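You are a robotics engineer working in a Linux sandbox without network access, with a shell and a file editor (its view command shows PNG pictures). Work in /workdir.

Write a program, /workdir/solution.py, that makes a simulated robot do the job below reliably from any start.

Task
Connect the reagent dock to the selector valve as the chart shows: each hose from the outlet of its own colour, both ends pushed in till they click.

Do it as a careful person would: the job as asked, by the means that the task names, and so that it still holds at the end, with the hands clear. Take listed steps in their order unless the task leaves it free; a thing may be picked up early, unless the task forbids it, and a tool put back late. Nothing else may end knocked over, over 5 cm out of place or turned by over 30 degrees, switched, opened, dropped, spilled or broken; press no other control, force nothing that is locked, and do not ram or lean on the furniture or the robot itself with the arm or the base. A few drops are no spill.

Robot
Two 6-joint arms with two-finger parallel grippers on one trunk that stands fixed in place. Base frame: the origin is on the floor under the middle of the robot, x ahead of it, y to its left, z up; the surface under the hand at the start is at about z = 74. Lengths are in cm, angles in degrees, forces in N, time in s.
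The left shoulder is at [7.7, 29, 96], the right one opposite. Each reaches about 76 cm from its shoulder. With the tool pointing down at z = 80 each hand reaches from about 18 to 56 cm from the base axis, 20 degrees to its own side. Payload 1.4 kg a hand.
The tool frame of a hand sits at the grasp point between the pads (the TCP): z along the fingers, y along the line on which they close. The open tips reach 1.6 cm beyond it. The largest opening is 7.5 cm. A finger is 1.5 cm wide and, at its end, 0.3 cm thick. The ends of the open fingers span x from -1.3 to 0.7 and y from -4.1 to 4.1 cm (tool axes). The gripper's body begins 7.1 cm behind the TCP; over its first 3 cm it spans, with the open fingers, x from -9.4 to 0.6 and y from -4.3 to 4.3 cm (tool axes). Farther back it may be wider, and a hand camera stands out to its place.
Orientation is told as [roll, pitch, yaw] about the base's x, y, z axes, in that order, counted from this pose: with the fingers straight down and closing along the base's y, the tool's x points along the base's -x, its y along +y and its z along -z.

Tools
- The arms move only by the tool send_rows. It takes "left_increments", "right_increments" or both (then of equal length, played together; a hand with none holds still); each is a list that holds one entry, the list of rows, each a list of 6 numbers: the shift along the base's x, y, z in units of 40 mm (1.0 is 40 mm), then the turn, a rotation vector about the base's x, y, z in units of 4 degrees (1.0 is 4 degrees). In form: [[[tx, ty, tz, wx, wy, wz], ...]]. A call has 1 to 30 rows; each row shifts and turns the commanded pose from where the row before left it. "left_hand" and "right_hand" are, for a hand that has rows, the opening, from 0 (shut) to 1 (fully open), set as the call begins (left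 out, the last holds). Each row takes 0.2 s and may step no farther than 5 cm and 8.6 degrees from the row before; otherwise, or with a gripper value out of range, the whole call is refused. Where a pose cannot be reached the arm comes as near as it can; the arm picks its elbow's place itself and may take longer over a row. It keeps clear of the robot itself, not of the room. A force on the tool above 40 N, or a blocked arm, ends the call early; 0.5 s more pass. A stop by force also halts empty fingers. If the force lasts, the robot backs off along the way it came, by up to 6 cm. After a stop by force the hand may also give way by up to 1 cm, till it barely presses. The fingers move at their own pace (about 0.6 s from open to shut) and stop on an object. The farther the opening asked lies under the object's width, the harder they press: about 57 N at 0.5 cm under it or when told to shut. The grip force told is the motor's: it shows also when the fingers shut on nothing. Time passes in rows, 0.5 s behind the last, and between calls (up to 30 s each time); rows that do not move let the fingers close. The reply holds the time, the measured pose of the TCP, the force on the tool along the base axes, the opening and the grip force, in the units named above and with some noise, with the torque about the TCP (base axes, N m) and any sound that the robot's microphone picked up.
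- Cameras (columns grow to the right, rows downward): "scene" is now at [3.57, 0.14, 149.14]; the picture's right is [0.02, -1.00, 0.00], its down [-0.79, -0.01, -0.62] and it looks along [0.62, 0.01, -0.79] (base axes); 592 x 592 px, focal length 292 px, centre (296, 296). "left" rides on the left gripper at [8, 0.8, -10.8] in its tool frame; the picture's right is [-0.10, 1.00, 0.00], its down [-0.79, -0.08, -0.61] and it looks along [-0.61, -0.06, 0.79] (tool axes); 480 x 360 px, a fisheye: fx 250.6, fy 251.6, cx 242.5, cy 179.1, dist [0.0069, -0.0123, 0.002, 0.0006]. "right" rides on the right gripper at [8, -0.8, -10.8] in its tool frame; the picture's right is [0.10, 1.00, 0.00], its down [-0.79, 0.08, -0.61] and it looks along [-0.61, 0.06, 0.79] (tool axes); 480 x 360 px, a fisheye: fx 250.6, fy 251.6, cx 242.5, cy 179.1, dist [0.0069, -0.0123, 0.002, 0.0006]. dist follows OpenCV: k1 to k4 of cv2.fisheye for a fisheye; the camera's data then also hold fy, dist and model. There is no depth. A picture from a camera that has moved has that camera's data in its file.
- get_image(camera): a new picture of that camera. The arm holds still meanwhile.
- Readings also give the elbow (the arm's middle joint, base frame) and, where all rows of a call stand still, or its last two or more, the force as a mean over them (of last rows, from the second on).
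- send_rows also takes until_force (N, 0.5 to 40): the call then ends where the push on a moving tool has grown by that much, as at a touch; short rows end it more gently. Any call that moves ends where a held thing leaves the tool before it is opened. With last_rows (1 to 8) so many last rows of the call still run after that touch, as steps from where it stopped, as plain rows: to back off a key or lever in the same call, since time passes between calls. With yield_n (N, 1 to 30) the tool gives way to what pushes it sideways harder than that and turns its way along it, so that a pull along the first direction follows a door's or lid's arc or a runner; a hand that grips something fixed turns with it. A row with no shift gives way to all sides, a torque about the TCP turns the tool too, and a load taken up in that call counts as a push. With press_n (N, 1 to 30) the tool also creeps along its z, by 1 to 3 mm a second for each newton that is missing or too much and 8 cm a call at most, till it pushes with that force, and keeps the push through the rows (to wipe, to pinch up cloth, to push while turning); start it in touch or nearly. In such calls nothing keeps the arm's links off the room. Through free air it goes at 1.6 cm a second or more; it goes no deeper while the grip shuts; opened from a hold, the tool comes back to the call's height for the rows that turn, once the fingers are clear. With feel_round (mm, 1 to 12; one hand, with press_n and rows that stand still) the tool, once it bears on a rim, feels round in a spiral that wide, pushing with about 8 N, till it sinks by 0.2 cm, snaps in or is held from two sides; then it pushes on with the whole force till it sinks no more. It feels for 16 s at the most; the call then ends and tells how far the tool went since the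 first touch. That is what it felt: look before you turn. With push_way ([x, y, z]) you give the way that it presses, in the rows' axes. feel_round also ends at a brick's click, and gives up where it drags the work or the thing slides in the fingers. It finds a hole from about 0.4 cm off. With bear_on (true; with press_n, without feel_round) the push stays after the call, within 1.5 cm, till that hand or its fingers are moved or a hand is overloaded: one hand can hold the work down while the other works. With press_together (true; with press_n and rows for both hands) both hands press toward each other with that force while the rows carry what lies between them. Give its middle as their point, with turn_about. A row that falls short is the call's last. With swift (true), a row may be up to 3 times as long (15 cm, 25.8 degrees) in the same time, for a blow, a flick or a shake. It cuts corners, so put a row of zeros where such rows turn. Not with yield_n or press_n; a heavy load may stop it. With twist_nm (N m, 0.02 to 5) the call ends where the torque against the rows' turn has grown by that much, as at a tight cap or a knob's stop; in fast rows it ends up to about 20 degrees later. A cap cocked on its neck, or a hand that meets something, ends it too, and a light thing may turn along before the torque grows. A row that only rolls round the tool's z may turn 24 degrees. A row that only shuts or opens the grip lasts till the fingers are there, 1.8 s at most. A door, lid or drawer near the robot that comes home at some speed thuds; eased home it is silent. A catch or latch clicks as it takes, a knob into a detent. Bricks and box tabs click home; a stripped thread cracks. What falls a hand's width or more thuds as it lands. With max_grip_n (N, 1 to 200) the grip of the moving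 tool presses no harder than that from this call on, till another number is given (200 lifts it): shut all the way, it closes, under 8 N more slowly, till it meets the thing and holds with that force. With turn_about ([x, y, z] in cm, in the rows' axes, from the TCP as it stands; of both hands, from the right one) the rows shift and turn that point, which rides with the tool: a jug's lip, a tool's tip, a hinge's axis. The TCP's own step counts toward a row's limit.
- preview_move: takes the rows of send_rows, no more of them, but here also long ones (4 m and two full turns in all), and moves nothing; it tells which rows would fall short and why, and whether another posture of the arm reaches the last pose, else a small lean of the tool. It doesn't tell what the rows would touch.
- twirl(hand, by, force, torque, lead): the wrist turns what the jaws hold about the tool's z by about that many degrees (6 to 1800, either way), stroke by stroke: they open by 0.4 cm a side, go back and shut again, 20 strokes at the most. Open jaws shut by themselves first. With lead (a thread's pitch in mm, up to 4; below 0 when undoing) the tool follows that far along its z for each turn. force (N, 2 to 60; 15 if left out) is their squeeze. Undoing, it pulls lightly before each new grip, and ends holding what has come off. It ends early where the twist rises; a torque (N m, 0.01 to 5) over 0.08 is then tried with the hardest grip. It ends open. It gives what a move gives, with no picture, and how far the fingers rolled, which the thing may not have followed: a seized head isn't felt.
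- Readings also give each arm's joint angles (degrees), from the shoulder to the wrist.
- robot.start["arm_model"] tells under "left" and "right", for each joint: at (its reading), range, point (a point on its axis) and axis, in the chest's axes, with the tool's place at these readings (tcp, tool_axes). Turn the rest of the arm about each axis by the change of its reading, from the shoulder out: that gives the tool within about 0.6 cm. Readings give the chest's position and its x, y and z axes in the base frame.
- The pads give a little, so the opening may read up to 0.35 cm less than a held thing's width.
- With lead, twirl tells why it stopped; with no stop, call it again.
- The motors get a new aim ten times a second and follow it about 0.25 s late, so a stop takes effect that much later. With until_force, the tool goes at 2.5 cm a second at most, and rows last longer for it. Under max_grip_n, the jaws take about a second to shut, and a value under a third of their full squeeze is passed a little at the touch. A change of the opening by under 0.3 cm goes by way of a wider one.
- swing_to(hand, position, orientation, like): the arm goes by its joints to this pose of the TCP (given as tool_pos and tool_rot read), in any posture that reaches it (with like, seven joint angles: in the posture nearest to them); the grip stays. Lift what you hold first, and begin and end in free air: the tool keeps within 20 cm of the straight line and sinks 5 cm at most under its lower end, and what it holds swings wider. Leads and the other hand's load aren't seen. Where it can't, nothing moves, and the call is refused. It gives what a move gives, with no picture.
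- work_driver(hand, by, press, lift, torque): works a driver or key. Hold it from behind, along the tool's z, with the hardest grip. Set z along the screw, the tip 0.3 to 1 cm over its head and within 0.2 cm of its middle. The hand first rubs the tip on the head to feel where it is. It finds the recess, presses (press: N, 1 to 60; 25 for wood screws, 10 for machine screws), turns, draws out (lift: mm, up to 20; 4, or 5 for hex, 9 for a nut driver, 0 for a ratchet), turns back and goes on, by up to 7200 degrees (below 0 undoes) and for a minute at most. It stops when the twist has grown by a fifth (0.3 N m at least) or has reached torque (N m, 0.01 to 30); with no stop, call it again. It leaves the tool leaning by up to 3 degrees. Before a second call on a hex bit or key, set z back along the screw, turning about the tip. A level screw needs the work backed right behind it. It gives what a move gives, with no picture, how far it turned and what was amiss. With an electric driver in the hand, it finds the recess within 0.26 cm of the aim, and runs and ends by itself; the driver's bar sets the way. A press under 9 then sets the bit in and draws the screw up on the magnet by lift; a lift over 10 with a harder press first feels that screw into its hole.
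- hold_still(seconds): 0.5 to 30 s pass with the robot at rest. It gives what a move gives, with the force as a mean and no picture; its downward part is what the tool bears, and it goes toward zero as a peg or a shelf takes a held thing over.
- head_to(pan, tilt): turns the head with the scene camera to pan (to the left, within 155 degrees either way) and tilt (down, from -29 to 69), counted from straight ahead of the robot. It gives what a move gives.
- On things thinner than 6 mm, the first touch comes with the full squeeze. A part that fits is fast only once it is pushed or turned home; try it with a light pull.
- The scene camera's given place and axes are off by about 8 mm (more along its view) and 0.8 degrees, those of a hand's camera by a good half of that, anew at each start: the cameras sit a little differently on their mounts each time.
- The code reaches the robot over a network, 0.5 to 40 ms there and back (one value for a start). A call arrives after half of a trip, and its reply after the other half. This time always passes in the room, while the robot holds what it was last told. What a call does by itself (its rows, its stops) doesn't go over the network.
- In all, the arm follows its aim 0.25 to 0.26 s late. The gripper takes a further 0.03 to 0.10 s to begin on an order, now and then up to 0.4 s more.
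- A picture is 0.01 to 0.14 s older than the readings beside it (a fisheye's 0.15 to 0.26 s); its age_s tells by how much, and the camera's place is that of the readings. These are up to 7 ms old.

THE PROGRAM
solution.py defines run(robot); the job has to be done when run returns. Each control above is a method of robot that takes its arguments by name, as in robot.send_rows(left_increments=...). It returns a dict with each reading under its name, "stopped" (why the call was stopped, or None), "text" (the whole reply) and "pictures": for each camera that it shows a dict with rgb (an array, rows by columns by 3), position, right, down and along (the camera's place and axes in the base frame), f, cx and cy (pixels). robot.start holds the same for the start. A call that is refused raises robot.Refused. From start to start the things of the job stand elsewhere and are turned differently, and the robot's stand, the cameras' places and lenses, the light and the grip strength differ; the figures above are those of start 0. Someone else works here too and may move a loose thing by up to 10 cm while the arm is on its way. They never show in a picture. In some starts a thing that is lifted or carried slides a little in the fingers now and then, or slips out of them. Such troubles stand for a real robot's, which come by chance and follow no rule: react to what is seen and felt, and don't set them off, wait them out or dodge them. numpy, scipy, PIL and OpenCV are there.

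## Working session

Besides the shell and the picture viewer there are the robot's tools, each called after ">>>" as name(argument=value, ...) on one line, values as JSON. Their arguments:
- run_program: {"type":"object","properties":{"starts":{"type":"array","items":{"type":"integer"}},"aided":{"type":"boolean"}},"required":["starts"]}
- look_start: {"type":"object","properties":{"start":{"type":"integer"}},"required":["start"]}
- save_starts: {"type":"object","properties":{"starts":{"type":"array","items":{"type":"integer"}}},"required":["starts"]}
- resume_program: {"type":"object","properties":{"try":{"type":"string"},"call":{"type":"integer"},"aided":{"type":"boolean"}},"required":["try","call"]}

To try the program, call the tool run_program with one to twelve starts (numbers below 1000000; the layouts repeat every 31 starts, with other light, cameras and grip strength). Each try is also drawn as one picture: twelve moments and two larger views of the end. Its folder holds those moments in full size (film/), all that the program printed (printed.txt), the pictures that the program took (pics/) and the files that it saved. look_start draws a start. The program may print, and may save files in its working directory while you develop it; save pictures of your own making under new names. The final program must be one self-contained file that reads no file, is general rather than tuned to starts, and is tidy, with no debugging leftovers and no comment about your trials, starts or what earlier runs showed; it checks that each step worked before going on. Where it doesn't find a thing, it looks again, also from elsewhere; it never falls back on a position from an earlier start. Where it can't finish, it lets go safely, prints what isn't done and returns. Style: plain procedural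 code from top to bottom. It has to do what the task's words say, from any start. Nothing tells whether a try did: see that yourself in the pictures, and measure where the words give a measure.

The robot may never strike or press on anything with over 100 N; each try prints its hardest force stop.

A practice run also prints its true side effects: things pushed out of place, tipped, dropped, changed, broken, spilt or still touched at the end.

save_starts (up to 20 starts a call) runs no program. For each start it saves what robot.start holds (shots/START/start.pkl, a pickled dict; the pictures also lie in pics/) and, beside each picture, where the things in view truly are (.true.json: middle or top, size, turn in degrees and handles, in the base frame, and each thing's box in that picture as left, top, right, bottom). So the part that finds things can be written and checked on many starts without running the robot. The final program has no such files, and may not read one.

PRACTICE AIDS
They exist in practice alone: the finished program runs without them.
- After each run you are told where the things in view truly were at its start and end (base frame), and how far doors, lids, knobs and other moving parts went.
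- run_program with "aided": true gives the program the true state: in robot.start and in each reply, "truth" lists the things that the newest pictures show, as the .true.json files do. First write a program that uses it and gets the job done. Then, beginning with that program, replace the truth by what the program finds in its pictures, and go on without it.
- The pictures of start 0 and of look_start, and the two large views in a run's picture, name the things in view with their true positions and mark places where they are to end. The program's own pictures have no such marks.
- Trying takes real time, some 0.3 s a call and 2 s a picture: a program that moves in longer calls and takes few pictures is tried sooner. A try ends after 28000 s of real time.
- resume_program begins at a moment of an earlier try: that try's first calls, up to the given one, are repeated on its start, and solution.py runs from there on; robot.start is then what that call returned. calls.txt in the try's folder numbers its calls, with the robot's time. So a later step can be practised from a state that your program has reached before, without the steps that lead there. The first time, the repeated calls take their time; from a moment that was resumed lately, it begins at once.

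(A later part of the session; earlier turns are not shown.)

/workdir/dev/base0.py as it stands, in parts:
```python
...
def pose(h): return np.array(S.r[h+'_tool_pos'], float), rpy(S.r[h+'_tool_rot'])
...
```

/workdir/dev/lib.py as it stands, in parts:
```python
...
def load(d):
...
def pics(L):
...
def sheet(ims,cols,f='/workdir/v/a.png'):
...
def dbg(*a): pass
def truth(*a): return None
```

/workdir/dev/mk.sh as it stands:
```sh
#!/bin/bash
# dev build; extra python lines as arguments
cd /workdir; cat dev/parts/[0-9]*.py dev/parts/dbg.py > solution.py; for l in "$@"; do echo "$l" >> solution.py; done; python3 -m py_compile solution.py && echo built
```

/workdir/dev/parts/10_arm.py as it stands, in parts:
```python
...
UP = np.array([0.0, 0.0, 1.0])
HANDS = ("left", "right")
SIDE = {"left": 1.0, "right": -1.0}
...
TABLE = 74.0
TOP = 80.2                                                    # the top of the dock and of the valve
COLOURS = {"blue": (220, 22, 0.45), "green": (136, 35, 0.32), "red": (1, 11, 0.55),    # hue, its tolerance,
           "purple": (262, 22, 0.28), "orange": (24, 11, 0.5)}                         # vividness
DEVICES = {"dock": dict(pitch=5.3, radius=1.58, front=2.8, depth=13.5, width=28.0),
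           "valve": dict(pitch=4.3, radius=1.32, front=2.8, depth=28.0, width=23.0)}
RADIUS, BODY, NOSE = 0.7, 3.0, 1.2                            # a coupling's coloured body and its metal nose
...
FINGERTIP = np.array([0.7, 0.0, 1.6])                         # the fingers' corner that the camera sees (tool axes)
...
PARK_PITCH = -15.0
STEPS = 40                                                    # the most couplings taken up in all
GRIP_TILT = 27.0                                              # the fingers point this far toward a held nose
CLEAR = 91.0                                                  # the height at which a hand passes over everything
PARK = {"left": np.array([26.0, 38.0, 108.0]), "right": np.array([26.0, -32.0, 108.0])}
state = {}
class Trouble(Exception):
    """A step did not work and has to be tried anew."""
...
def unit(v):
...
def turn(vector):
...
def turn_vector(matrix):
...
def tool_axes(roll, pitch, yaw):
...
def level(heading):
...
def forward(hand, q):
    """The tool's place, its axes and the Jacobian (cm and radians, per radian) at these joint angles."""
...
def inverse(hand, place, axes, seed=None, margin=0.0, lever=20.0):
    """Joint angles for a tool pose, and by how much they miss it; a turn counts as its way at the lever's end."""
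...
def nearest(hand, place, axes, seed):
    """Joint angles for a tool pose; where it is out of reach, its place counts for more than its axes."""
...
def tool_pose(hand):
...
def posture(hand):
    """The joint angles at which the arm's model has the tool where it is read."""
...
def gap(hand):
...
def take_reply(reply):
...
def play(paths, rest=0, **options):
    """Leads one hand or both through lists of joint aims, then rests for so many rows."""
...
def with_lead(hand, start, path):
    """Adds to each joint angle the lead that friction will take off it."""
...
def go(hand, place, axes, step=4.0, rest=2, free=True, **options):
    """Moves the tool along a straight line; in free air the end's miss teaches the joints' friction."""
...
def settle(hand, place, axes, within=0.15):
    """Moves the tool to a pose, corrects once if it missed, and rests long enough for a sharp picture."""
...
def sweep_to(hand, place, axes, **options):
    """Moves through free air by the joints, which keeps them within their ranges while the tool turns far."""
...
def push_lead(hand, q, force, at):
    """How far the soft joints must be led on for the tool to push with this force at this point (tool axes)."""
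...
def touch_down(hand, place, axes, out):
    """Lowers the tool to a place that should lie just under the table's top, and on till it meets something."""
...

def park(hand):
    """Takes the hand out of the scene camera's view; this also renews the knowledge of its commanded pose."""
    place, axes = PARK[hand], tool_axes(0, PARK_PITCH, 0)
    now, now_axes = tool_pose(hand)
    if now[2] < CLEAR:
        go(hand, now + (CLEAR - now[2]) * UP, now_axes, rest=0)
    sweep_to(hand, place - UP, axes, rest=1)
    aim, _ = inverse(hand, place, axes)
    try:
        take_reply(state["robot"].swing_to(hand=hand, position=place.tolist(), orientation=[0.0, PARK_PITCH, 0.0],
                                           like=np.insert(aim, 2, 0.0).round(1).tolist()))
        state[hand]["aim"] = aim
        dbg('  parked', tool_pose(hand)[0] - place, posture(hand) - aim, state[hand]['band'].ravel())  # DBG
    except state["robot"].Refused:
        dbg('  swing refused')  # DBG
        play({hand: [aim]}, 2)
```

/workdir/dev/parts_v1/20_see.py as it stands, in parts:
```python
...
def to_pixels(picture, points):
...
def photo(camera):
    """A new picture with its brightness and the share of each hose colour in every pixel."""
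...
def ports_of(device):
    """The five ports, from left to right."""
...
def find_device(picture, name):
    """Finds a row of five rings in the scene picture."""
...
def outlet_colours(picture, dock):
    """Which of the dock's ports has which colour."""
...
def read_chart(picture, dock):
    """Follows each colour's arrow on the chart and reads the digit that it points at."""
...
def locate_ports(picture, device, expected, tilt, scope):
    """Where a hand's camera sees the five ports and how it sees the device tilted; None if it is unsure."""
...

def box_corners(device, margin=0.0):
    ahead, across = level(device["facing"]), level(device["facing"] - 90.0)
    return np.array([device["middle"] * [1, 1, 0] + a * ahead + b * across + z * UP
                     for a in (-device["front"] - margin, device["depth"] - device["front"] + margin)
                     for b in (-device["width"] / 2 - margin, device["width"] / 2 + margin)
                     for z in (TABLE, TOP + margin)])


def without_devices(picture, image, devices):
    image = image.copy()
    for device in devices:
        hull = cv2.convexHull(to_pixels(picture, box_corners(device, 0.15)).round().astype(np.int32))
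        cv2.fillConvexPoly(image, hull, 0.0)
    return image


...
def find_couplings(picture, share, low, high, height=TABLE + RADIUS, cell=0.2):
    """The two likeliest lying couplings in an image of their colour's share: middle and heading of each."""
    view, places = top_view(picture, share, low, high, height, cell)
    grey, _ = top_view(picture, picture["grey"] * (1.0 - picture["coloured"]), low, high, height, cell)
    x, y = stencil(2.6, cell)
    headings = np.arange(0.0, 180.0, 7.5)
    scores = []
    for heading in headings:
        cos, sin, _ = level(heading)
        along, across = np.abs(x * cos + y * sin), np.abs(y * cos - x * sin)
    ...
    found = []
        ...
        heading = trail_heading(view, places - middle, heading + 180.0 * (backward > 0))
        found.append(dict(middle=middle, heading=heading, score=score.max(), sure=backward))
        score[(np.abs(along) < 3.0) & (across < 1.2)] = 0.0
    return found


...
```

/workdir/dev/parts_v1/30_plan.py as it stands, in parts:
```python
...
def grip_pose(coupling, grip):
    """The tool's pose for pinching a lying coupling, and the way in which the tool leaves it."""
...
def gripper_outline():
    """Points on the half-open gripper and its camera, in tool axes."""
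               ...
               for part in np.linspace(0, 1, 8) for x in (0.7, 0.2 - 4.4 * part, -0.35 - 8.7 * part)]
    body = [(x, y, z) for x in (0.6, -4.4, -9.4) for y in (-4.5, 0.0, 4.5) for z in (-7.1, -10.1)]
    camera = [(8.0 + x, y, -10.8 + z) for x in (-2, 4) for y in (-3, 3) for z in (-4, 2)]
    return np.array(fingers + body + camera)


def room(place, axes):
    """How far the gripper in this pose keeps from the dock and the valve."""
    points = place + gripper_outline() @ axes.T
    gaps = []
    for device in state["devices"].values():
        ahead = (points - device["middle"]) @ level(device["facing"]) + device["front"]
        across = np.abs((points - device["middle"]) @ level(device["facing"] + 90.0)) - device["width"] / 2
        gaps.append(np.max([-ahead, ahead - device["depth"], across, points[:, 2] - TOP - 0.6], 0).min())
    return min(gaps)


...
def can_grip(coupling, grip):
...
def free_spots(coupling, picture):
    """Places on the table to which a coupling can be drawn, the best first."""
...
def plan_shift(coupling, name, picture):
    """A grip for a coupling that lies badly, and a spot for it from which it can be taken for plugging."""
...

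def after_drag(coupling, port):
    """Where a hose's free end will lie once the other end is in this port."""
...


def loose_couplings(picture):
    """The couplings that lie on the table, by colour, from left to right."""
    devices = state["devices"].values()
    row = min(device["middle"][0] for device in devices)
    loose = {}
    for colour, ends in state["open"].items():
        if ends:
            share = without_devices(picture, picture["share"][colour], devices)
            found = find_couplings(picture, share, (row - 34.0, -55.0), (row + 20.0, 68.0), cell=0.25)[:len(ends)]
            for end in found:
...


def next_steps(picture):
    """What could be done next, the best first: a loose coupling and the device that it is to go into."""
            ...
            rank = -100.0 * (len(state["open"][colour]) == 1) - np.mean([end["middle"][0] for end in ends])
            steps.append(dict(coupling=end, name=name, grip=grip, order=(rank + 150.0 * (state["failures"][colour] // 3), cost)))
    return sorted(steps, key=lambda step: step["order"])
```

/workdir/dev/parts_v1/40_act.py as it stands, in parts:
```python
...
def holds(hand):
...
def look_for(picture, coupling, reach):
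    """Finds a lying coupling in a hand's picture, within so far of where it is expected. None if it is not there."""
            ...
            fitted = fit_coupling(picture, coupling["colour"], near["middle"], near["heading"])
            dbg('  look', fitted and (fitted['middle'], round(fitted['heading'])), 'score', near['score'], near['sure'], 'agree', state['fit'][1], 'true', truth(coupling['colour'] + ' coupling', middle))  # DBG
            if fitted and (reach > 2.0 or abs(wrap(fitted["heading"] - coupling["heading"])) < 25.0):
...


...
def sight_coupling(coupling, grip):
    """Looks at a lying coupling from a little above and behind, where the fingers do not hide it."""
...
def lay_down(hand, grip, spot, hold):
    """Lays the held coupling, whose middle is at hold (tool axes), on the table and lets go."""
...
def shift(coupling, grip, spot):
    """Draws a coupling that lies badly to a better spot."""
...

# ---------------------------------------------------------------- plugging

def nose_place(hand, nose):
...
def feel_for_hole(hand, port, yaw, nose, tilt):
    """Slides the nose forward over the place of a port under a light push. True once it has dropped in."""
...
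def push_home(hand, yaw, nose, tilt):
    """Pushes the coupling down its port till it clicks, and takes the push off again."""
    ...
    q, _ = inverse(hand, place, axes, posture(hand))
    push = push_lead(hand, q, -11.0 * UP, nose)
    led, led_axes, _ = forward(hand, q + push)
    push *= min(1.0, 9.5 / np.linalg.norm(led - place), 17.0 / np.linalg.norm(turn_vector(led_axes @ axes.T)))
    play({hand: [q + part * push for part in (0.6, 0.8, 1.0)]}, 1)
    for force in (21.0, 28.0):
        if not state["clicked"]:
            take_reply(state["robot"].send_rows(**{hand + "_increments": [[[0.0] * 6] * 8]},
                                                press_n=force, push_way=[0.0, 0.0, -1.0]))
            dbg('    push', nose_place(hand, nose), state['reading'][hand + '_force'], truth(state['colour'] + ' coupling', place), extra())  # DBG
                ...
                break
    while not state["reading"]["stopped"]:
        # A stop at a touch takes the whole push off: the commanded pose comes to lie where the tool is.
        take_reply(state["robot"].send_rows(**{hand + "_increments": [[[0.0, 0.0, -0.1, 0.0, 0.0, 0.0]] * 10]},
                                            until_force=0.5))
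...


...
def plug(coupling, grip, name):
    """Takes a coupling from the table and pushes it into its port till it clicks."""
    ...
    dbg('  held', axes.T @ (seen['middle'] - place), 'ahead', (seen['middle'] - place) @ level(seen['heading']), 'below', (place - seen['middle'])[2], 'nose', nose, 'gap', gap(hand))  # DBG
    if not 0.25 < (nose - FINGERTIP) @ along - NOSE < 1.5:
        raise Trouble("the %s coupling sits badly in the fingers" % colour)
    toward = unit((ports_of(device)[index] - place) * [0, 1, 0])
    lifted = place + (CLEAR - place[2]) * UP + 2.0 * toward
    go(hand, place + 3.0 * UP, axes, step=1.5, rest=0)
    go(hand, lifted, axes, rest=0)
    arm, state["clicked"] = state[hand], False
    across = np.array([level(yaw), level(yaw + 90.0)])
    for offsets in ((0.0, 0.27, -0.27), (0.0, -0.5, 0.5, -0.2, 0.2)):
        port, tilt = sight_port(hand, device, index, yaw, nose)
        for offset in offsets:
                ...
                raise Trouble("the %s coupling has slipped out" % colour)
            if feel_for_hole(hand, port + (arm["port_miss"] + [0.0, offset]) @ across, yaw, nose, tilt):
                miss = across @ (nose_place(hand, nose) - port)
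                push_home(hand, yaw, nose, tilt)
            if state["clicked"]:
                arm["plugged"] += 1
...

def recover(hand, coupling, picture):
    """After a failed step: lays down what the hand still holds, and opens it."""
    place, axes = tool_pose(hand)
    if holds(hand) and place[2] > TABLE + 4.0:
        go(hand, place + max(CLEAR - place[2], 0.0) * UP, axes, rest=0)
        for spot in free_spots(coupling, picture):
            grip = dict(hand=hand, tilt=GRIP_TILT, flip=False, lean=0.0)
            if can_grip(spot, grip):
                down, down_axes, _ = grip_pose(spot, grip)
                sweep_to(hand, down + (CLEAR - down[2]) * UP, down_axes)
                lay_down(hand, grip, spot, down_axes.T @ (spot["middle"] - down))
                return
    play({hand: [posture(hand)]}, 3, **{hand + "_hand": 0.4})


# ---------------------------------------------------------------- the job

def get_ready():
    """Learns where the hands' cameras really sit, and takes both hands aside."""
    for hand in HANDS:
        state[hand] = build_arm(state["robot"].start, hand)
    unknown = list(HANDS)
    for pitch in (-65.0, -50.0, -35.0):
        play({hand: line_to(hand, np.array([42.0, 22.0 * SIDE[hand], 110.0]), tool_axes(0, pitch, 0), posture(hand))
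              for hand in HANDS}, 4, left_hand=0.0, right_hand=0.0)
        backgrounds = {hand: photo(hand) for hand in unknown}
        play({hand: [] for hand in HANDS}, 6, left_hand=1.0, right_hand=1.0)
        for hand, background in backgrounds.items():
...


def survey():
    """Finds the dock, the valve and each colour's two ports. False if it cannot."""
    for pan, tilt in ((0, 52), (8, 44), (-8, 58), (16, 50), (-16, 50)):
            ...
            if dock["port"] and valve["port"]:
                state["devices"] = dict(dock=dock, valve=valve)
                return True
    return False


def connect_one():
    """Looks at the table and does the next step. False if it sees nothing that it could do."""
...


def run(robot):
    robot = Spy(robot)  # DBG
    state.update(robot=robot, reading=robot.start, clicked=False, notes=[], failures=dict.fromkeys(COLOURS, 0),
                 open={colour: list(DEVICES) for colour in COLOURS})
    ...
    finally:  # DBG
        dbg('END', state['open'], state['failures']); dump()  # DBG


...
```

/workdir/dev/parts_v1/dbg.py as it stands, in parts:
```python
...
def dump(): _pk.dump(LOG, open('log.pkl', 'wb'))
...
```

```bash
cd /workdir; python3 - <<'E'
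def sub(f, old, new):
    s=open(f).read(); assert s.count(old)==1,(f,old,s.count(old)); open(f,'w').write(s.replace(old,new))
S='dev/parts/20_see.py'; P='dev/parts/30_plan.py'; C='dev/parts/40_act.py'; A='dev/parts/10_arm.py'
sub(S,'''def box_corners(device, margin=0.0):
    ahead, across = level(device["facing"]), level(device["facing"] - 90.0)
    return np.array([device["middle"] * [1, 1, 0] + a * ahead + b * across + z * UP
                     for a in (-device["front"] - margin, device["depth"] - device["front"] + margin)
                     for b in (-device["width"] / 2 - margin, device["width"] / 2 + margin)
                     for z in (TABLE, TOP + margin)])


def without_devices(picture, image, devices):
    image = image.copy()
    for device in devices:
        hull = cv2.convexHull(to_pixels(picture, box_corners(device, 0.15)).round().astype(np.int32))
        cv2.fillConvexPoly(image, hull, 0.0)
    return image
''','''def without_devices(picture, colour, margin):
    """A colour's share in the picture, with the devices' tops and the blue valve's sides blanked."""
    share = picture["share"][colour].copy()
    for name, device in state["devices"].items():
        ahead, across = level(device["facing"]), level(device["facing"] - 90.0)
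        corners = [device["middle"] * [1, 1, 0] + a * ahead + b * across + z * UP
                   for a in np.linspace(-margin, device["depth"] + margin, 5) - device["front"]
                   for b in np.linspace(-1.0, 1.0, 5) * (device["width"] / 2 + margin)
                   for z in (TABLE if (name, colour) == ("valve", "blue") else TABLE + 2.0, TOP + margin)]
        cv2.fillConvexPoly(share, cv2.convexHull(to_pixels(picture, corners).round().astype(np.int32)), 0.0)
    return share
''')
sub(S,"found.append(dict(middle=middle, heading=heading, score=score.max(), sure=backward))","found.append(dict(middle=middle, heading=heading))")
sub(C,"'score', near['score'], near['sure'], ","")
sub(P,'''def room(place, axes):
    """How far the gripper in this pose keeps from the dock and the valve."""
    points = place + gripper_outline() @ axes.T
    gaps = []
    for device in state["devices"].values():
        ahead = (points - device["middle"]) @ level(device["facing"]) + device["front"]
        across = np.abs((points - device["middle"]) @ level(device["facing"] + 90.0)) - device["width"] / 2
        gaps.append(np.max([-ahead, ahead - device["depth"], across, points[:, 2] - TOP - 0.6], 0).min())
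    return min(gaps)
''','''def faces_of(device, points):
    """How far points lie outside a device's front, back, left and right, and these faces' outward headings."""
    ahead = (points - device["middle"]) @ level(device["facing"]) + device["front"]
    left = (points - device["middle"]) @ level(device["facing"] + 90.0)
    outside = [-ahead, ahead - device["depth"], left - device["width"] / 2, -left - device["width"] / 2]
    return np.array(outside), device["facing"] + np.array([180.0, 0.0, 90.0, -90.0])


def room(place, axes):
    """How far the gripper in this pose keeps from the dock, the valve and the couplings that stand in them."""
    points = place + gripper_outline() @ axes.T
    gaps = []
    for name, device in state["devices"].items():
        gaps.append(np.maximum(faces_of(device, points)[0].max(0), points[:, 2] - TOP - 0.6).min())
        for colour, port in device["port"].items():
            if name not in state["open"][colour]:
                beside = np.linalg.norm((points - ports_of(device)[port])[:, :2], axis=1) - 1.5
                gaps.append(np.maximum(beside, points[:, 2] - TOP - 5.5).min())
    return min(gaps)
''')
sub(P,'''    body = [(x, y, z) for x in (0.6, -4.4, -9.4) for y in (-4.5, 0.0, 4.5) for z in (-7.1, -10.1)]
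''','''    body = [(x, y, z) for x in np.linspace(0.6, -9.4, 5) for y in np.linspace(-4.5, 4.5, 4) for z in (-7.1, -10.1)]
''')
sub(P,'''def after_drag(''','''def plan_rake(coupling):
    """For a coupling too close to a device for any grip: how the shut fingers can get in behind it, or None."""
    outside, headings = min((faces_of(device, coupling["middle"]) for device in state["devices"].values()),
                            key=lambda faces: faces[0].max())
    distance, away = outside.max(), headings[outside.argmax()]
    clear = dict(middle=coupling["middle"] + max(3.0 - distance, 0.0) * level(away), heading=away + 90.0)
    for lean, tilt in ((26.0, 0.0), (20.0, 0.0), (32.0, 0.0), (26.0, 15.0), (20.0, 15.0)) if distance < 6.0 else ():
        for hand in HANDS:
            for flip in (False, True):
                grip = dict(hand=hand, tilt=tilt, flip=flip, lean=-lean if flip else lean)
                if can_grip(clear, grip):
                    return grip, away, distance
    return None


def runs_under_dock(coupling):
    """How far behind the dock's front this coupling's hose goes in under the dock's left side; 0 if it does not."""
    dock = state["devices"]["dock"]
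    front, _, beside, _ = faces_of(dock, coupling["middle"])[0]
    askew = np.radians(dock["facing"] + 90.0 - coupling["heading"])
    if not 0.0 < beside < 12.0 or abs(np.cos(askew)) < 0.7:
        return 0.0
    return max(-front - beside * np.tan(askew), 0.0)


def after_drag(''')
sub(P,'''    devices = state["devices"].values()
    row = min(device["middle"][0] for device in devices)
    loose = {}
''','''    row = min(device["middle"][0] for device in state["devices"].values())
    loose = {}
''')
sub(P,'''            share = without_devices(picture, picture["share"][colour], devices)
''','''            share = without_devices(picture, colour, 2.0 if picture.get("model") == "fisheye" else 0.15)
''')
# acting
sub(C,'''# ---------------------------------------------------------------- plugging
''','''def rake(coupling, grip, away, distance):
    """Puts the shut fingers down between a device and a coupling, and draws the coupling off the device."""
    hand, along_face = grip["hand"], dict(heading=away + 90.0)
    seen, _ = sight_coupling(dict(coupling, **along_face), grip)
    place, axes, out = grip_pose(dict(seen, **along_face), grip)
    settle(hand, place + 3.0 * out, axes, 0.35)
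    seen = look_for(photo(hand), seen, 1.9) or seen
    tip = seen["middle"] - np.clip(distance - 0.3, 0.5, 1.5) * level(away) - RADIUS * UP
    place = tip - axes @ [0.2, 0.0, FINGERTIP[2]]
    play({hand: []}, 3, **{hand + "_hand": 0.0})
    settle(hand, place + 2.5 * UP + 0.3 * level(away), axes, 0.3)
    touch_down(hand, place, axes, UP)
    place = np.r_[tool_pose(hand)[0][:2], min(tool_pose(hand)[0][2], place[2] + 0.3)]
    dbg('  rake', tool_pose(hand)[0] - tip, truth(coupling['colour'] + ' coupling', tip)); photo(hand)  # DBG
    go(hand, place + 6.0 * level(away), axes, step=1.0, rest=1, free=False)
    dbg('  raked', tool_pose(hand)[0] - tip, truth(coupling['colour'] + ' coupling', tip)); photo(hand)  # DBG
    go(hand, tool_pose(hand)[0] + 4.0 * UP - 0.5 * level(away), axes, step=2.0, rest=0)


# ---------------------------------------------------------------- a hose under the dock

def pinch_cartridge(hand, dock):
    """Pinches the sides of the dock's leftmost cartridge, which stands a little proud of its top."""
    ports, tilt = ports_of(dock), np.eye(3)
    ahead, axes = level(dock["facing"]), tool_axes(0, -20.0, dock["facing"])
    sweep_to(hand, ports[2] + 12.0 * UP, axes, **{hand + "_hand": (CARTRIDGE + 0.75) / 7.5})
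    for back in (0.0, 3.0, -2.0):
        go(hand, ports[2] + 10.0 * UP - back * ahead, axes, rest=3)
        seen = locate_ports(photo(hand), dock, ports, tilt, 1.0)
        if seen:
            break
    else:
        raise Trouble("the ports of the dock cannot be made out")
    ports, tilt = seen
    settle(hand, ports[0] + 4.0 * ahead + 4.5 * UP, axes)
    seen = locate_ports(photo(hand), dock, ports, tilt, 0.35)
    dbg('  cartridge', ports[0], seen and seen[0][0])  # DBG
    ports, tilt = seen or (ports, tilt)
    left, up = unit(ports[0] - ports[4]), tilt @ UP
    ahead = np.cross(left, up)
    place, axes = ports[0] + 5.5 * ahead + 1.74 * up + 0.1 * left, np.array([ahead, left, up]).T @ tool_axes(0, -20.0, 0)
    settle(hand, place + 1.3 * up, axes)
    for above in (0.7, 0.2, -0.3, -0.8, -1.3):
        go(hand, place + above * up, axes, free=False)
        dbg('    down', above, tool_pose(hand)[0] - place, state['reading'][hand + '_force'])  # DBG
    photo(hand)  # DBG
    play({hand: []}, 5, **{hand + "_hand": 0.0})
    dbg('  gap', gap(hand)); photo(hand)  # DBG
    if abs(gap(hand) - CARTRIDGE) > 0.5:
        raise Trouble("the fingers did not get the dock's cartridge")


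def swing_dock(hand, way):
    """Tips the dock's left end up and sets it down so much farther back, which takes its foot over a hose."""
    dock = state["devices"]["dock"]
    pinch_cartridge(hand, dock)
    ahead, arm_length = level(dock["facing"]), 22.6
    start, start_axes = tool_pose(hand)
    pivot = start - arm_length * level(dock["facing"] + 90.0)
    q, force, rise, swing, lifted = posture(hand), 0.0, 0.0, 0.0, False
    for _ in range(30):
        moved = tool_pose(hand)[0] - start
        dbg('    swing', force, rise, swing, moved, state['reading'][hand + '_force'], gap(hand), [(t['centre'], t['yaw'], t['tilt']) for t in state['robot'].truth if 'dock' in t['name']])  # DBG
        if moved @ ahead > way or gap(hand) < CARTRIDGE - 0.5 or force > 26.0:
            break
        if not lifted and moved[2] > 1.5:
            lifted, force, rise = True, force + (rise - 2.0) / 0.35, 2.0
        if lifted:
            force, swing = force + 1.7 * np.clip(2.0 - moved[2], -1.0, 1.0), swing + 1.5 * (moved[2] > 1.3)
        else:
            force, rise = force + (5.0 if force < 15.0 else 0.8), rise + 0.25
        spin = turn(-swing * UP)
        tipped = turn(np.degrees(max(rise - 0.9, 0.0) / arm_length) * ahead)
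        before, q = q, nearest(hand, pivot + spin @ (start - pivot) + rise * UP, spin @ tipped @ start_axes, q)
        play({hand: [with_lead(hand, before, [q])[0] + push_lead(hand, q, force * UP, FINGERTIP)]}, 1)
    place, axes = tool_pose(hand)
    down = nearest(hand, np.r_[place[:2], start[2]], axes, q)
    aim = state[hand]["aim"]
    play({hand: [aim + part * (down - aim) for part in np.linspace(0.1, 1.0, 10)]}, 2)
    dbg('    set down', tool_pose(hand)[0] - start, state['reading'][hand + '_force'], gap(hand), [(t['centre'], t['yaw'], t['tilt']) for t in state['robot'].truth if 'dock' in t['name']])  # DBG
    play({hand: []}, 3, **{hand + "_hand": (CARTRIDGE + 1.0) / 7.5})
    go(hand, tool_pose(hand)[0] + 5.0 * UP, axes, step=2.5, rest=0)


def free_trapped_hose():
    """A hose that lies behind the dock's front left foot cannot reach its ports till the foot has been moved."""
    picture = photo("scene")
    depth = max([runs_under_dock(end) for ends in loose_couplings(picture).values() for end in ends], default=0.0)
    dbg('UNDER', depth)  # DBG
    first = ports_of(state["devices"]["dock"])[0]
    for _ in range(3 if depth > 1.6 else 0):
        way = np.clip(depth + 0.6, 4.0, 4.6) - np.linalg.norm(ports_of(state["devices"]["dock"])[0] - first)
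        if way < 1.0:
            break
        try:
            swing_dock("left", way)
        except Trouble as trouble:
            print("Trying again:", trouble)
            dbg('TROUBLE', trouble)  # DBG
            play({"left": [posture("left")]}, 3, left_hand=0.75)
        park("left")
        follow_devices(photo("scene"))


# ---------------------------------------------------------------- plugging
''')
sub(C,'''    push = push_lead(hand, q, -11.0 * UP, nose)
    led, led_axes, _ = forward(hand, q + push)
    push *= min(1.0, 9.5 / np.linalg.norm(led - place), 17.0 / np.linalg.norm(turn_vector(led_axes @ axes.T)))
    play({hand: [q + part * push for part in (0.6, 0.8, 1.0)]}, 1)
''','''    push = push_lead(hand, q, -11.0 * UP, nose)
    push *= min(1.0, 6.5 / np.linalg.norm(forward(hand, q + push)[0] - place))
    try:
        play({hand: [q + part * push for part in (0.75, 1.0)]})
    except Trouble:
        dbg('    lead blocked')  # DBG
        play({hand: [q + 0.5 * push]})
''')
sub(C,'''    while not state["reading"]["stopped"]:
        # A stop at a touch takes the whole push off: the commanded pose comes to lie where the tool is.
''','''    for _ in range(3):
        if state["reading"]["stopped"]:
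            break
        # A stop at a touch takes the whole push off: the commanded pose comes to lie where the tool is.
''')
sub(C,'''    if not 0.25 < (nose - FINGERTIP) @ along - NOSE < 1.5:
        raise Trouble("the %s coupling sits badly in the fingers" % colour)
''','''    if not 0.25 < (nose - FINGERTIP) @ along - NOSE < 1.5 or gap(hand) < 1.1:
        raise Trouble("the %s coupling sits badly in the fingers" % colour)
''')
sub(C,'''    go(hand, lifted, axes, rest=0)
''','''    go(hand, lifted, axes, rest=0)
    if tool_pose(hand)[0][2] < CLEAR - 4.0:
        lay_down(hand, grip, seen, axes.T @ (seen["middle"] - place))
        raise Trouble("the %s hose is caught" % colour)
''')
sub(C,'''            if feel_for_hole(hand, port + (arm["port_miss"] + [0.0, offset]) @ across, yaw, nose, tilt):
                miss = across @ (nose_place(hand, nose) - port)
                push_home(hand, yaw, nose, tilt)
''','''            dropped = feel_for_hole(hand, port + (arm["port_miss"] + [0.0, offset]) @ across, yaw, nose, tilt)
            miss = across @ (nose_place(hand, nose) - port)
            if dropped:
                push_home(hand, yaw, nose, tilt)
''')
s=open(C).read(); a=s.index('def recover('); b=s.index('# ---------------------------------------------------------------- the job')
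s=s[:a]+'''def recover(hand, coupling, picture):
    """After a failed step: lays down what the hand still holds, and opens it."""
    place, axes = tool_pose(hand)
    grip = dict(hand=hand, tilt=GRIP_TILT, flip=False, lean=0.0)
    if holds(hand) and place[2] > TABLE + 4.0:
        spot = next((spot for spot in free_spots(coupling, picture) if can_grip(spot, grip)), coupling)
        down, down_axes, _ = grip_pose(spot, grip)
        try:
            go(hand, place + max(CLEAR - place[2], 0.0) * UP, axes, rest=0)
            sweep_to(hand, down + (CLEAR - down[2]) * UP, down_axes)
            lay_down(hand, grip, spot, down_axes.T @ (spot["middle"] - down))
        except Trouble as trouble:
            print("While laying a coupling down:", trouble)
    play({hand: [posture(hand)]}, 3, **{hand + "_hand": 0.4})


'''+s[b:]
a=s.index('def connect_one('); b=s.index('def run(')
s=s[:a]+'''def follow_devices(picture):
    """Notes where a device stands now if it has clearly moved."""
    for name, device in state["devices"].items():
        found = find_device(picture, name)
        dbg('  follow', name, found and (found['middle'] - device['middle'], found['facing'] - device['facing'], round(found['score'] / device['score'], 2)))  # DBG
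        if found and found["score"] > 0.8 * device["score"] and np.abs(ports_of(found) - ports_of(device)).max() > 0.9:
            state["devices"][name] = dict(found, port=device["port"])


def views():
    """Pictures of the table: from the head, then with the head turned, then from each hand."""
    picture = photo("scene")
    follow_devices(picture)
    yield picture
    pan, tilt = state["head"]
    for aside in (15, -15):
        take_reply(state["robot"].head_to(pan=pan + aside, tilt=tilt + 5))
        picture = photo("scene")
        take_reply(state["robot"].head_to(pan=pan, tilt=tilt))
        yield picture
    for hand, device in zip(HANDS, state["devices"].values()):
        over = device["middle"] + (device["width"] / 2 + 8.0) * SIDE[hand] * level(device["facing"] + 90.0)
        sweep_to(hand, over + [-6.0, 0.0, 18.0], tool_axes(0, 10.0, 0), rest=3)
        picture = photo(hand)
        park(hand)
        yield picture


def do_step(picture, coupling, name, grip):
    """Plugs a coupling in, or else puts it where it can be taken. False if neither can be tried."""
    moving = None if grip else plan_shift(coupling, name, picture)
    raking = None if grip or moving else plan_rake(coupling)
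    dbg('STEP', coupling['colour'], name, coupling['middle'], coupling['heading'], grip, moving and (moving[0], moving[1]['middle'], moving[1]['heading']), raking, 'true', truth(coupling['colour'] + ' coupling', coupling['middle']))  # DBG
    state['colour'] = coupling['colour']  # DBG
    if not (grip or moving or raking):
        return False
    hand = (grip or (moving or raking)[0])["hand"]
    state["tries"][coupling["colour"]] += 1
    try:
        if grip:
            plug(coupling, grip, name)
        elif moving:
            shift(coupling, *moving)
        else:
            rake(coupling, *raking)
    except Trouble as trouble:
        print("Trying again:", trouble)
        dbg('TROUBLE', trouble)  # DBG
        recover(hand, coupling, picture)
    park(hand)
    dump()  # DBG
    return True


def connect_one():
    """Looks at the table and does the next step. False if it sees nothing that it could do."""
    for picture in views():
        for step in next_steps(picture):
            if do_step(picture, step["coupling"], step["name"], step["grip"]):
                return True
    return False


'''+s[b:]
open(C,'w').write(s)
sub(C,'failures=dict.fromkeys(COLOURS, 0)','tries=dict.fromkeys(COLOURS, 0)')
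sub(C,"state['failures']","state['tries']")
sub(C,'''                state["devices"] = dict(dock=dock, valve=valve)
''','''                state.update(devices=dict(dock=dock, valve=valve), head=(pan, tilt))
''')
sub(C,'''    get_ready()
    if not survey():
        print("Not done: the dock, the valve or the chart could not be made out.")
        return
    for _ in range(STEPS):
        if not any(state["open"].values()) or not connect_one():
            break
''','''    try:
        get_ready()
        survey()
        free_trapped_hose()
        while any(state["open"].values()) and connect_one():
            pass
    except Trouble as trouble:
        print("Giving up:", trouble)
        dbg('GIVE UP', trouble)  # DBG
''')
sub(C,'''each colour's two ports. False if it cannot."""''','''each colour's two ports."""''')
sub(C,'''head=(pan, tilt))
                return True
    return False
''','''head=(pan, tilt))
                return
    raise Trouble("the dock, the valve or the chart could not be made out")
''')
sub(P,'''order=(rank + 150.0 * (state["failures"][colour] // 3), cost)))
    return sorted(steps, key=lambda step: step["order"])''','''order=(state["tries"][colour] // 6, rank, cost)))
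    return sorted((step for step in steps if state["tries"][step["coupling"]["colour"]] < TRIES),
                  key=lambda step: step["order"])''')
sub(A,'''STEPS = 40                                                    # the most couplings taken up in all
''','''CARTRIDGE = 4.36                                              # the width of a cartridge in the dock
TRIES = 12                                                    # the most steps spent on one hose
''')
s=open(A).read(); a=s.index('def park(')
s=s[:a]+'''def park(hand):
    """Takes the hand out of the scene camera's view; this also renews the knowledge of its commanded pose."""
    place, axes = PARK[hand], tool_axes(0, PARK_PITCH, 0)
    for _ in range(3):
        now, now_axes = tool_pose(hand)
        try:
            if now[2] < CLEAR:
                go(hand, now + (CLEAR - now[2]) * UP, now_axes, rest=0)
            sweep_to(hand, place - UP, axes, rest=1)
            break
        except Trouble as trouble:
            print("On the way aside:", trouble)
            dbg('TROUBLE park', trouble)  # DBG
            go(hand, tool_pose(hand)[0] + 2.0 * UP - 2.0 * now_axes[:, 2], now_axes, **{hand + "_hand": 0.7})
    aim, _ = inverse(hand, place, axes)
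    try:
        take_reply(state["robot"].swing_to(hand=hand, position=place.tolist(), orientation=[0.0, PARK_PITCH, 0.0],
                                           like=np.insert(aim, 2, 0.0).round(1).tolist()))
        state[hand]["aim"] = aim
    except state["robot"].Refused:
        dbg('  swing refused')  # DBG
        sweep_to(hand, place, axes, rest=2)
'''
open(A,'w').write(s)
E
cat > dev/t16.py <<'E'
exec(open('/workdir/dev/lib.py').read())
import time
for d in sys.argv[1:]:
    L=load(d); state.pop('devices',0); state['open']={c:list(DEVICES) for c in COLOURS}; out=[]
    for i,cam in pics(L[:520]):
        if cam!='scene': continue
        p=photo(cam)
        if 'devices' not in state:
            D={n:find_device(p,n) for n in DEVICES}; D['dock']['port']=outlet_colours(p,D['dock']); D['valve']['port']=read_chart(p,D['dock']); state['devices']=D
            lo=loose_couplings(p); print(d,'under',[round(runs_under_dock(e),1) for c in lo for e in lo[c] if runs_under_dock(e)>0], sum(map(len,lo.values())), [round(v['score'],2) for v in D.values()])
        else:
            for n,v in state['devices'].items():
                f=find_device(p,n); out.append(f"{np.abs(ports_of(f)-ports_of(v)).max():.1f}/{f['score']/v['score']:.2f}" if f else '-')
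    print('  d',*out[0::2]); print('  v',*out[1::2])
E
python3 dev/t16.py 022_start7 022_start13 022_start18 022_start12 022_start8 022_start16
```

```text
022_start7 under [np.float64(2.9)] 10 [np.float32(0.92), np.float32(0.78)]
  d 0.0/1.00 0.0/1.00 0.0/1.00 0.0/1.00 0.0/1.00 0.0/1.00 0.0/1.00 4.0/1.01 4.9/1.00 4.9/1.00 4.9/1.00 4.9/1.00 4.9/1.00 4.9/0.97
  v 0.0/1.00 0.0/1.00 0.1/0.68 0.1/0.68 0.1/0.69 0.0/0.71 0.1/0.69 0.2/0.69 0.2/0.71 0.1/0.70 0.2/0.71 0.0/0.71 0.1/0.71 0.2/0.61
022_start13 under [] 10 [np.float32(0.91), np.float32(0.75)]
  d 0.0/1.00 0.0/1.00 0.8/1.00 0.8/1.00 0.8/1.00 0.8/1.00 6.9/1.00 6.9/1.00 6.9/1.00 6.7/0.99 6.7/1.00 6.7/0.99 6.9/1.00 6.7/0.99 6.9/0.74 6.9/0.76 6.9/0.75
  v 0.0/1.01 0.3/1.01 0.3/1.01 0.3/1.01 0.0/0.72 0.0/0.73 0.0/0.73 0.5/0.65 0.5/0.64 0.5/0.65 0.5/0.65 0.5/0.65 0.5/0.65 0.5/0.64 0.5/0.60 0.5/0.60 0.5/0.59
022_start18 under [np.float64(2.4)] 10 [np.float32(0.92), np.float32(0.74)]
  d 0.0/1.00 0.2/0.99 0.2/0.99 0.2/0.99 0.2/0.99 0.2/1.00 0.2/0.99 0.2/0.99 0.2/0.99 0.2/0.99
  v 0.0/1.00 0.0/1.00 0.0/1.00 0.0/1.00 0.0/1.00 0.0/1.00 0.0/1.00 0.5/0.71 0.5/0.73 0.5/0.74
022_start12 under [] 10 [np.float32(0.89), np.float32(0.72)]
  d 0.0/1.00 0.0/1.00 0.0/1.00 0.0/1.00 0.2/1.00 0.0/1.00 0.2/0.99 0.2/0.99 0.2/0.98 0.2/0.98 0.2/0.95 0.2/0.97 0.4/0.88
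  v 0.0/1.00 0.0/1.00 0.0/1.00 0.0/1.00 0.5/0.71 0.5/0.67 0.5/0.68 0.5/0.68 0.5/0.67 0.5/0.62 0.5/0.62 0.2/0.48 0.2/0.44
022_start8 under [] 10 [np.float32(0.91), np.float32(0.77)]
  d 0.0/1.00 0.0/0.99 0.0/0.99 0.0/0.99 0.2/0.98 0.2/0.98 0.2/0.99 0.2/0.97 0.2/0.96 0.2/0.97 0.2/0.96 0.2/0.90
  v 0.0/1.00 0.0/1.00 0.0/1.00 0.2/0.70 0.2/0.71 0.2/0.67 0.2/0.62 0.2/0.61 0.2/0.61 0.2/0.57 0.2/0.53 0.2/0.53
022_start16 under [] 10 [np.float32(0.92), np.float32(0.77)]
  d 0.0/1.00 0.0/1.00 0.2/0.98 0.2/0.98 0.2/0.98 0.2/0.97 0.2/0.97 0.2/0.97 0.0/0.97 0.0/0.96 0.2/0.96
  v 0.0/1.00 0.5/0.72 0.5/0.72 0.5/0.73 0.5/0.67 0.5/0.65 0.5/0.63 0.5/0.58 0.5/0.56 0.2/0.50 0.4/0.51
```

```bash
cd /workdir; sed -i 's/found\["score"\] > 0.8 \* device\["score"\] and/found["score"] > 0.35 and/' dev/parts/40_act.py; cat > dev/t17.py <<'E'
exec(open('/workdir/dev/lib.py').read())
ims=[]
for d in sys.argv[1:]:
    L=load(d); state.pop('devices',0); state['open']={c:list(DEVICES) for c in COLOURS}; out=[]
    for i,cam in pics(L[:30]):
        if cam!='scene': continue
        p=photo(cam)
        D={n:find_device(p,n) for n in DEVICES}
        if not D['dock'] or not D['valve']: continue
        state['devices']=D
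        lo=loose_couplings(p); e=lo['purple'][0]; print(d,e['middle'],e['heading']-D['dock']['facing'],faces_of(D['dock'],e['middle'])[0],D['dock']['facing'],runs_under_dock(e))
        c=to_pixels(p,e['middle']).astype(int); ims.append(cv2.resize((255*(p['rgb'][c[1]-20:c[1]+25,c[0]-20:c[0]+40,::-1]/255.)**.7).astype(np.uint8),None,fx=5,fy=5,interpolation=cv2.INTER_CUBIC))
        break
sheet(ims,3)
E
python3 dev/t17.py 022_start7 022_start13 022_start18; grep -E "STEP|look" runs/022_start13/dbg.txt | head -5 | cut -c1-200
```

```text
022_start7 [50.95 51.5  74.7 ] 73.91695250609285 [ -5.05  -8.45   7.4  -35.4 ] 4.0 2.915760944042484
022_start13 [47.8 49.5 74.7] -128.73355759438977 [ -3.8  -9.7   5.1 -33.1] 0.0 0.0
022_start18 [49.45 45.75 74.7 ] 71.26137792077498 [ -4.45  -9.05   6.08 -34.08] 4.0 2.3912691379850277
  10    30   10.0 STEP purple dock [47.8 49.5 74.7] -123.42 None ({'hand': 'left', 'tilt': 0.0, 'flip': False, 'lean': 0.0}, array([35.8, 47.6, 74.7]), -126.56040623961295) true ([48.4, 48.9, 74.7], -
  13    41   21.7   look (array([49.2 , 48.8 , 74.92]), 88) score 0.95 -0.87 agree 0.73 true ([48.4, 48.9, 74.7], -10.0, 92)
  18    59   28.7 STEP purple dock [47.8 49.5 74.7] 87.85 None ({'hand': 'left', 'tilt': 0.0, 'flip': True, 'lean': 0.0}, array([32.8, 51.6, 74.7]), 112.19136767827055) true ([48.4, 48.9, 74.7], -10.0
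  21    71   37.6   look (array([48.47, 48.45, 74.2 ]), 86) score 0.95 -0.61 agree 0.87 true ([48.4, 48.9, 74.7], -10.0, 92)
  24    76   40.4   look (array([48.63, 47.8 , 75.2 ]), 87) score 0.94 -0.32 agree 0.77 true ([48.4, 48.9, 74.7], -10.0, 92)
```

View /workdir/v/a.png

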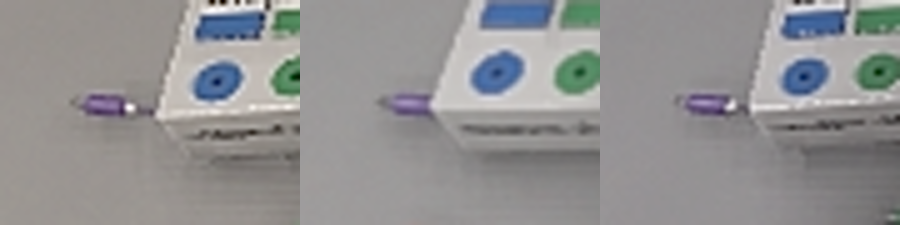

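```bash
cd /workdir; python3 - <<'E'
P='dev/parts/30_plan.py'
s=open(P).read(); a=s.index('def runs_under_dock('); b=s.index('def after_drag(')
s=s[:a]+'''def runs_under_dock(coupling):
    """How far behind the dock's front the hose of a coupling at its left side goes in under it; 0 for any other."""
    front, _, beside, _ = faces_of(state["devices"]["dock"], coupling["middle"])[0]
    return max(-front - 0.17 * beside, 0.0) if 0.0 < beside < 12.0 else 0.0


'''+s[b:]
open(P,'w').write(s)
E
cat > dev/x4.py <<'E'
def peek():
    d=state['devices']['dock']; p=ports_of(d)[0]+12*level(d['facing']+90)+2*UP-2*level(d['facing'])
    sweep_to('left',p+10*UP,tool_axes(0,20,d['facing']-80),left_hand=1.0); go('left',p,tool_axes(0,20,d['facing']-80),rest=3); photo('left'); park('left')
def work():
    get_ready(); survey(); peek(); free_trapped_hose(); peek()
E
dev/mk.sh "$(cat dev/x4.py)"
```

```text
built
```

>>> run_program(starts=[7,13,18,21], aided=true)

```text
start 7: the program ran to its end; ended at 122 s after 96 calls; force stops 0; side effects: none; picture: runs/032_start7/film.png
truly, at the start (base frame, cm): blue hose middle [31.7, 17.0, 74.3]; blue coupling middle [32.0, 44.3, 74.7], turned 1.0 degrees; blue coupling middle [32.0, -10.3, 74.6], turned 0.0 degrees; green hose middle [41.1, 5.5, 74.3]; green coupling middle [40.3, 32.7, 74.7], turned 3.0 degrees; green coupling middle [42.3, -21.7, 74.6], turned 2.0 degrees; red hose middle [25.3, 10.0, 74.3]; red coupling middle [27.9, 37.2, 74.7], turned -4.0 degrees; red coupling middle [23.2, -17.1, 74.6], turned -5.0 degrees; purple hose middle [46.4, 23.3, 74.3]; purple coupling middle [50.3, 50.3, 74.7], turned -7.0 degrees; purple coupling middle [46.8, -3.5, 74.6], turned 12.0 degrees; orange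 hose middle [36.8, 14.6, 74.3]; orange coupling middle [38.0, 41.9, 74.7], turned -1.0 degrees; orange coupling middle [36.1, -12.6, 74.6], turned -2.0 degrees; reagent dock middle [53.7, 29.6, 77.3], turned -86.0 degrees
truly, at the end (base frame, cm): blue hose middle [31.7, 17.0, 74.3]; blue coupling middle [32.0, 44.3, 74.7], turned 1.0 degrees; blue coupling middle [32.0, -10.3, 74.6], turned 0.0 degrees; green hose middle [41.1, 5.5, 74.3]; green coupling middle [40.3, 32.7, 74.7], turned 3.0 degrees; green coupling middle [42.3, -21.7, 74.6], turned 2.0 degrees; red hose middle [25.3, 10.0, 74.3]; red coupling middle [27.9, 37.2, 74.7], turned -4.0 degrees; red coupling middle [23.2, -17.1, 74.6], turned -5.0 degrees; purple hose middle [46.4, 23.3, 74.3]; purple coupling middle [50.0, 50.3, 74.7], turned -7.0 degrees; purple coupling middle [46.8, -3.5, 74.6], turned 12.0 degrees; orange hose middle [36.8, 14.6, 74.3]; orange coupling middle [38.0, 41.9, 74.7], turned -1.0 degrees; orange coupling middle [36.1, -12.6, 74.6], turned -2.0 degrees; reagent dock middle [54.2, 29.5, 77.5], turned -87.0 degrees
Trying again: the fingers did not get the dock's cartridge
Trying again: the arm was stopped: stopped in row 2 (left hand): the held thing left the tool; the commanded pose is now the measured one
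Trying again: the fingers did not get the dock's cartridge

start 13: the program ran to its end; ended at 81 s after 63 calls; force stops 0; side effects: none; picture: runs/032_start13/film.png
truly, at the start (base frame, cm): blue hose middle [31.6, 17.0, 74.4]; blue coupling middle [32.0, 44.3, 74.7], turned 1.0 degrees; blue coupling middle [32.0, -10.2, 74.6], turned 0.0 degrees; green hose middle [38.5, 8.2, 74.3]; green coupling middle [37.7, 35.5, 74.7], turned 2.0 degrees; green coupling middle [40.1, -19.0, 74.6], turned 3.0 degrees; red hose middle [26.3, 7.8, 74.3]; red coupling middle [27.9, 35.0, 74.7], turned -2.0 degrees; red coupling middle [25.4, -19.4, 74.6], turned -4.0 degrees; purple hose middle [45.6, 21.8, 74.2]; purple coupling middle [48.4, 48.9, 74.7], turned -10.0 degrees; purple coupling middle [43.3, -5.3, 74.6], turned -5.0 degrees; orange hose middle [31.8, 18.8, 74.3]; orange coupling middle [38.5, 44.9, 74.7], turned -13.0 degrees; orange coupling middle [33.6, -5.1, 74.7], turned 42.0 degrees; reagent dock middle [51.6, 30.5, 77.3], turned -90.0 degrees
truly, at the end (base frame, cm): blue hose middle [31.6, 17.0, 74.4]; blue coupling middle [32.0, 44.3, 74.7], turned 1.0 degrees; blue coupling middle [32.0, -10.2, 74.6], turned 0.0 degrees; green hose middle [38.5, 8.2, 74.3]; green coupling middle [37.7, 35.5, 74.7], turned 2.0 degrees; green coupling middle [40.1, -19.0, 74.6], turned 3.0 degrees; red hose middle [26.3, 7.8, 74.3]; red coupling middle [27.9, 35.0, 74.7], turned -2.0 degrees; red coupling middle [25.4, -19.4, 74.6], turned -4.0 degrees; purple hose middle [45.7, 23.2, 74.3]; purple coupling middle [48.7, 50.3, 74.7], turned -4.0 degrees; purple coupling middle [43.4, -3.9, 74.6], turned -4.0 degrees; orange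 hose middle [31.8, 18.8, 74.3]; orange coupling middle [38.5, 44.9, 74.7], turned -13.0 degrees; orange coupling middle [33.6, -5.1, 74.7], turned 42.0 degrees; reagent dock middle [54.0, 30.7, 77.3], turned -101.0 degrees

start 18: the program ran to its end; ended at 79 s after 60 calls; force stops 0; side effects: none; picture: runs/032_start18/film.png
truly, at the start (base frame, cm): blue hose middle [31.7, 12.0, 74.3]; blue coupling middle [32.0, 39.3, 74.7], turned 1.0 degrees; blue coupling middle [32.0, -15.3, 74.6], turned 0.0 degrees; green hose middle [38.6, -0.6, 74.3]; green coupling middle [39.9, 26.7, 74.7], turned -1.0 degrees; green coupling middle [37.7, -27.8, 74.6], turned -2.0 degrees; red hose middle [27.5, 3.8, 74.3]; red coupling middle [28.2, 31.0, 74.7], turned 0.0 degrees; red coupling middle [27.4, -23.5, 74.6], turned -1.0 degrees; purple hose middle [45.6, 17.3, 74.3]; purple coupling middle [49.1, 44.3, 74.6], turned -5.0 degrees; purple coupling middle [42.4, -9.7, 74.6], turned -7.0 degrees; orange hose middle [35.1, 11.0, 74.3]; orange coupling middle [35.4, 38.3, 74.7], turned 1.0 degrees; orange coupling middle [35.4, -16.3, 74.6], turned 0.0 degrees; reagent dock middle [53.2, 24.8, 77.3], turned -85.0 degrees
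truly, at the end (base frame, cm): blue hose middle [31.7, 12.0, 74.3]; blue coupling middle [32.0, 39.3, 74.7], turned 1.0 degrees; blue coupling middle [32.0, -15.3, 74.6], turned 0.0 degrees; green hose middle [38.6, -0.6, 74.3]; green coupling middle [39.9, 26.7, 74.7], turned -1.0 degrees; green coupling middle [37.7, -27.8, 74.6], turned -2.0 degrees; red hose middle [27.5, 3.8, 74.3]; red coupling middle [28.2, 31.0, 74.7], turned 0.0 degrees; red coupling middle [27.4, -23.5, 74.6], turned -1.0 degrees; purple hose middle [45.6, 17.3, 74.3]; purple coupling middle [49.1, 44.3, 74.7], turned -3.0 degrees; purple coupling middle [42.4, -9.7, 74.6], turned -7.0 degrees; orange hose middle [35.1, 11.0, 74.3]; orange coupling middle [35.4, 38.3, 74.7], turned 1.0 degrees; orange coupling middle [35.4, -16.3, 74.6], turned 0.0 degrees; head block middle [30.0, 62.6, 74.7], turned -90.0 degrees

start 21: the program ran to its end; ended at 80 s after 62 calls; force stops 0; side effects: none; picture: runs/032_start21/film.png
truly, at the start (base frame, cm): blue hose middle [30.3, 16.7, 74.3]; blue coupling middle [30.0, 43.8, 74.7], turned 2.0 degrees; blue coupling middle [32.3, -10.4, 74.7], turned 3.0 degrees; green hose middle [42.2, 18.8, 74.3]; green coupling middle [48.2, 45.4, 74.7], turned -14.0 degrees; green coupling middle [36.8, -7.8, 74.6], turned -6.0 degrees; red hose middle [32.5, -2.7, 74.4]; red coupling middle [28.0, 23.7, 74.7], turned -4.0 degrees; red coupling middle [36.8, -29.2, 74.6], turned -1.0 degrees; purple hose middle [41.2, 15.1, 74.3]; purple coupling middle [41.2, 41.5, 74.6], turned 166.0 degrees; purple coupling middle [40.8, -11.1, 74.7], turned 158.0 degrees; orange hose middle [32.2, 4.8, 74.3]; orange coupling middle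 [34.8, 31.6, 74.7], turned 7.0 degrees; orange coupling middle [27.5, -21.6, 74.6], turned -1.0 degrees; reagent dock middle [52.3, 23.6, 77.3], turned -88.0 degrees
truly, at the end (base frame, cm): blue hose middle [30.3, 16.7, 74.3]; blue coupling middle [30.0, 43.8, 74.7], turned 2.0 degrees; blue coupling middle [32.3, -10.4, 74.7], turned 3.0 degrees; green hose middle [42.1, 18.8, 74.3]; green coupling middle [48.1, 45.4, 74.7], turned -14.0 degrees; green coupling middle [36.8, -7.8, 74.6], turned -7.0 degrees; red hose middle [32.5, -2.7, 74.4]; red coupling middle [28.0, 23.7, 74.7], turned -4.0 degrees; red coupling middle [36.8, -29.2, 74.6], turned -1.0 degrees; purple hose middle [41.2, 15.1, 74.3]; purple coupling middle [41.2, 41.5, 74.6], turned 166.0 degrees; purple coupling middle [40.8, -11.1, 74.7], turned 158.0 degrees; orange hose middle [32.2, 4.8, 74.3]; orange coupling middle [34.8, 31.6, 74.7], turned 7.0 degrees; orange coupling middle [27.5, -21.6, 74.6], turned -1.0 degrees; head block middle [30.0, 62.6, 74.7], turned -90.0 degrees
```

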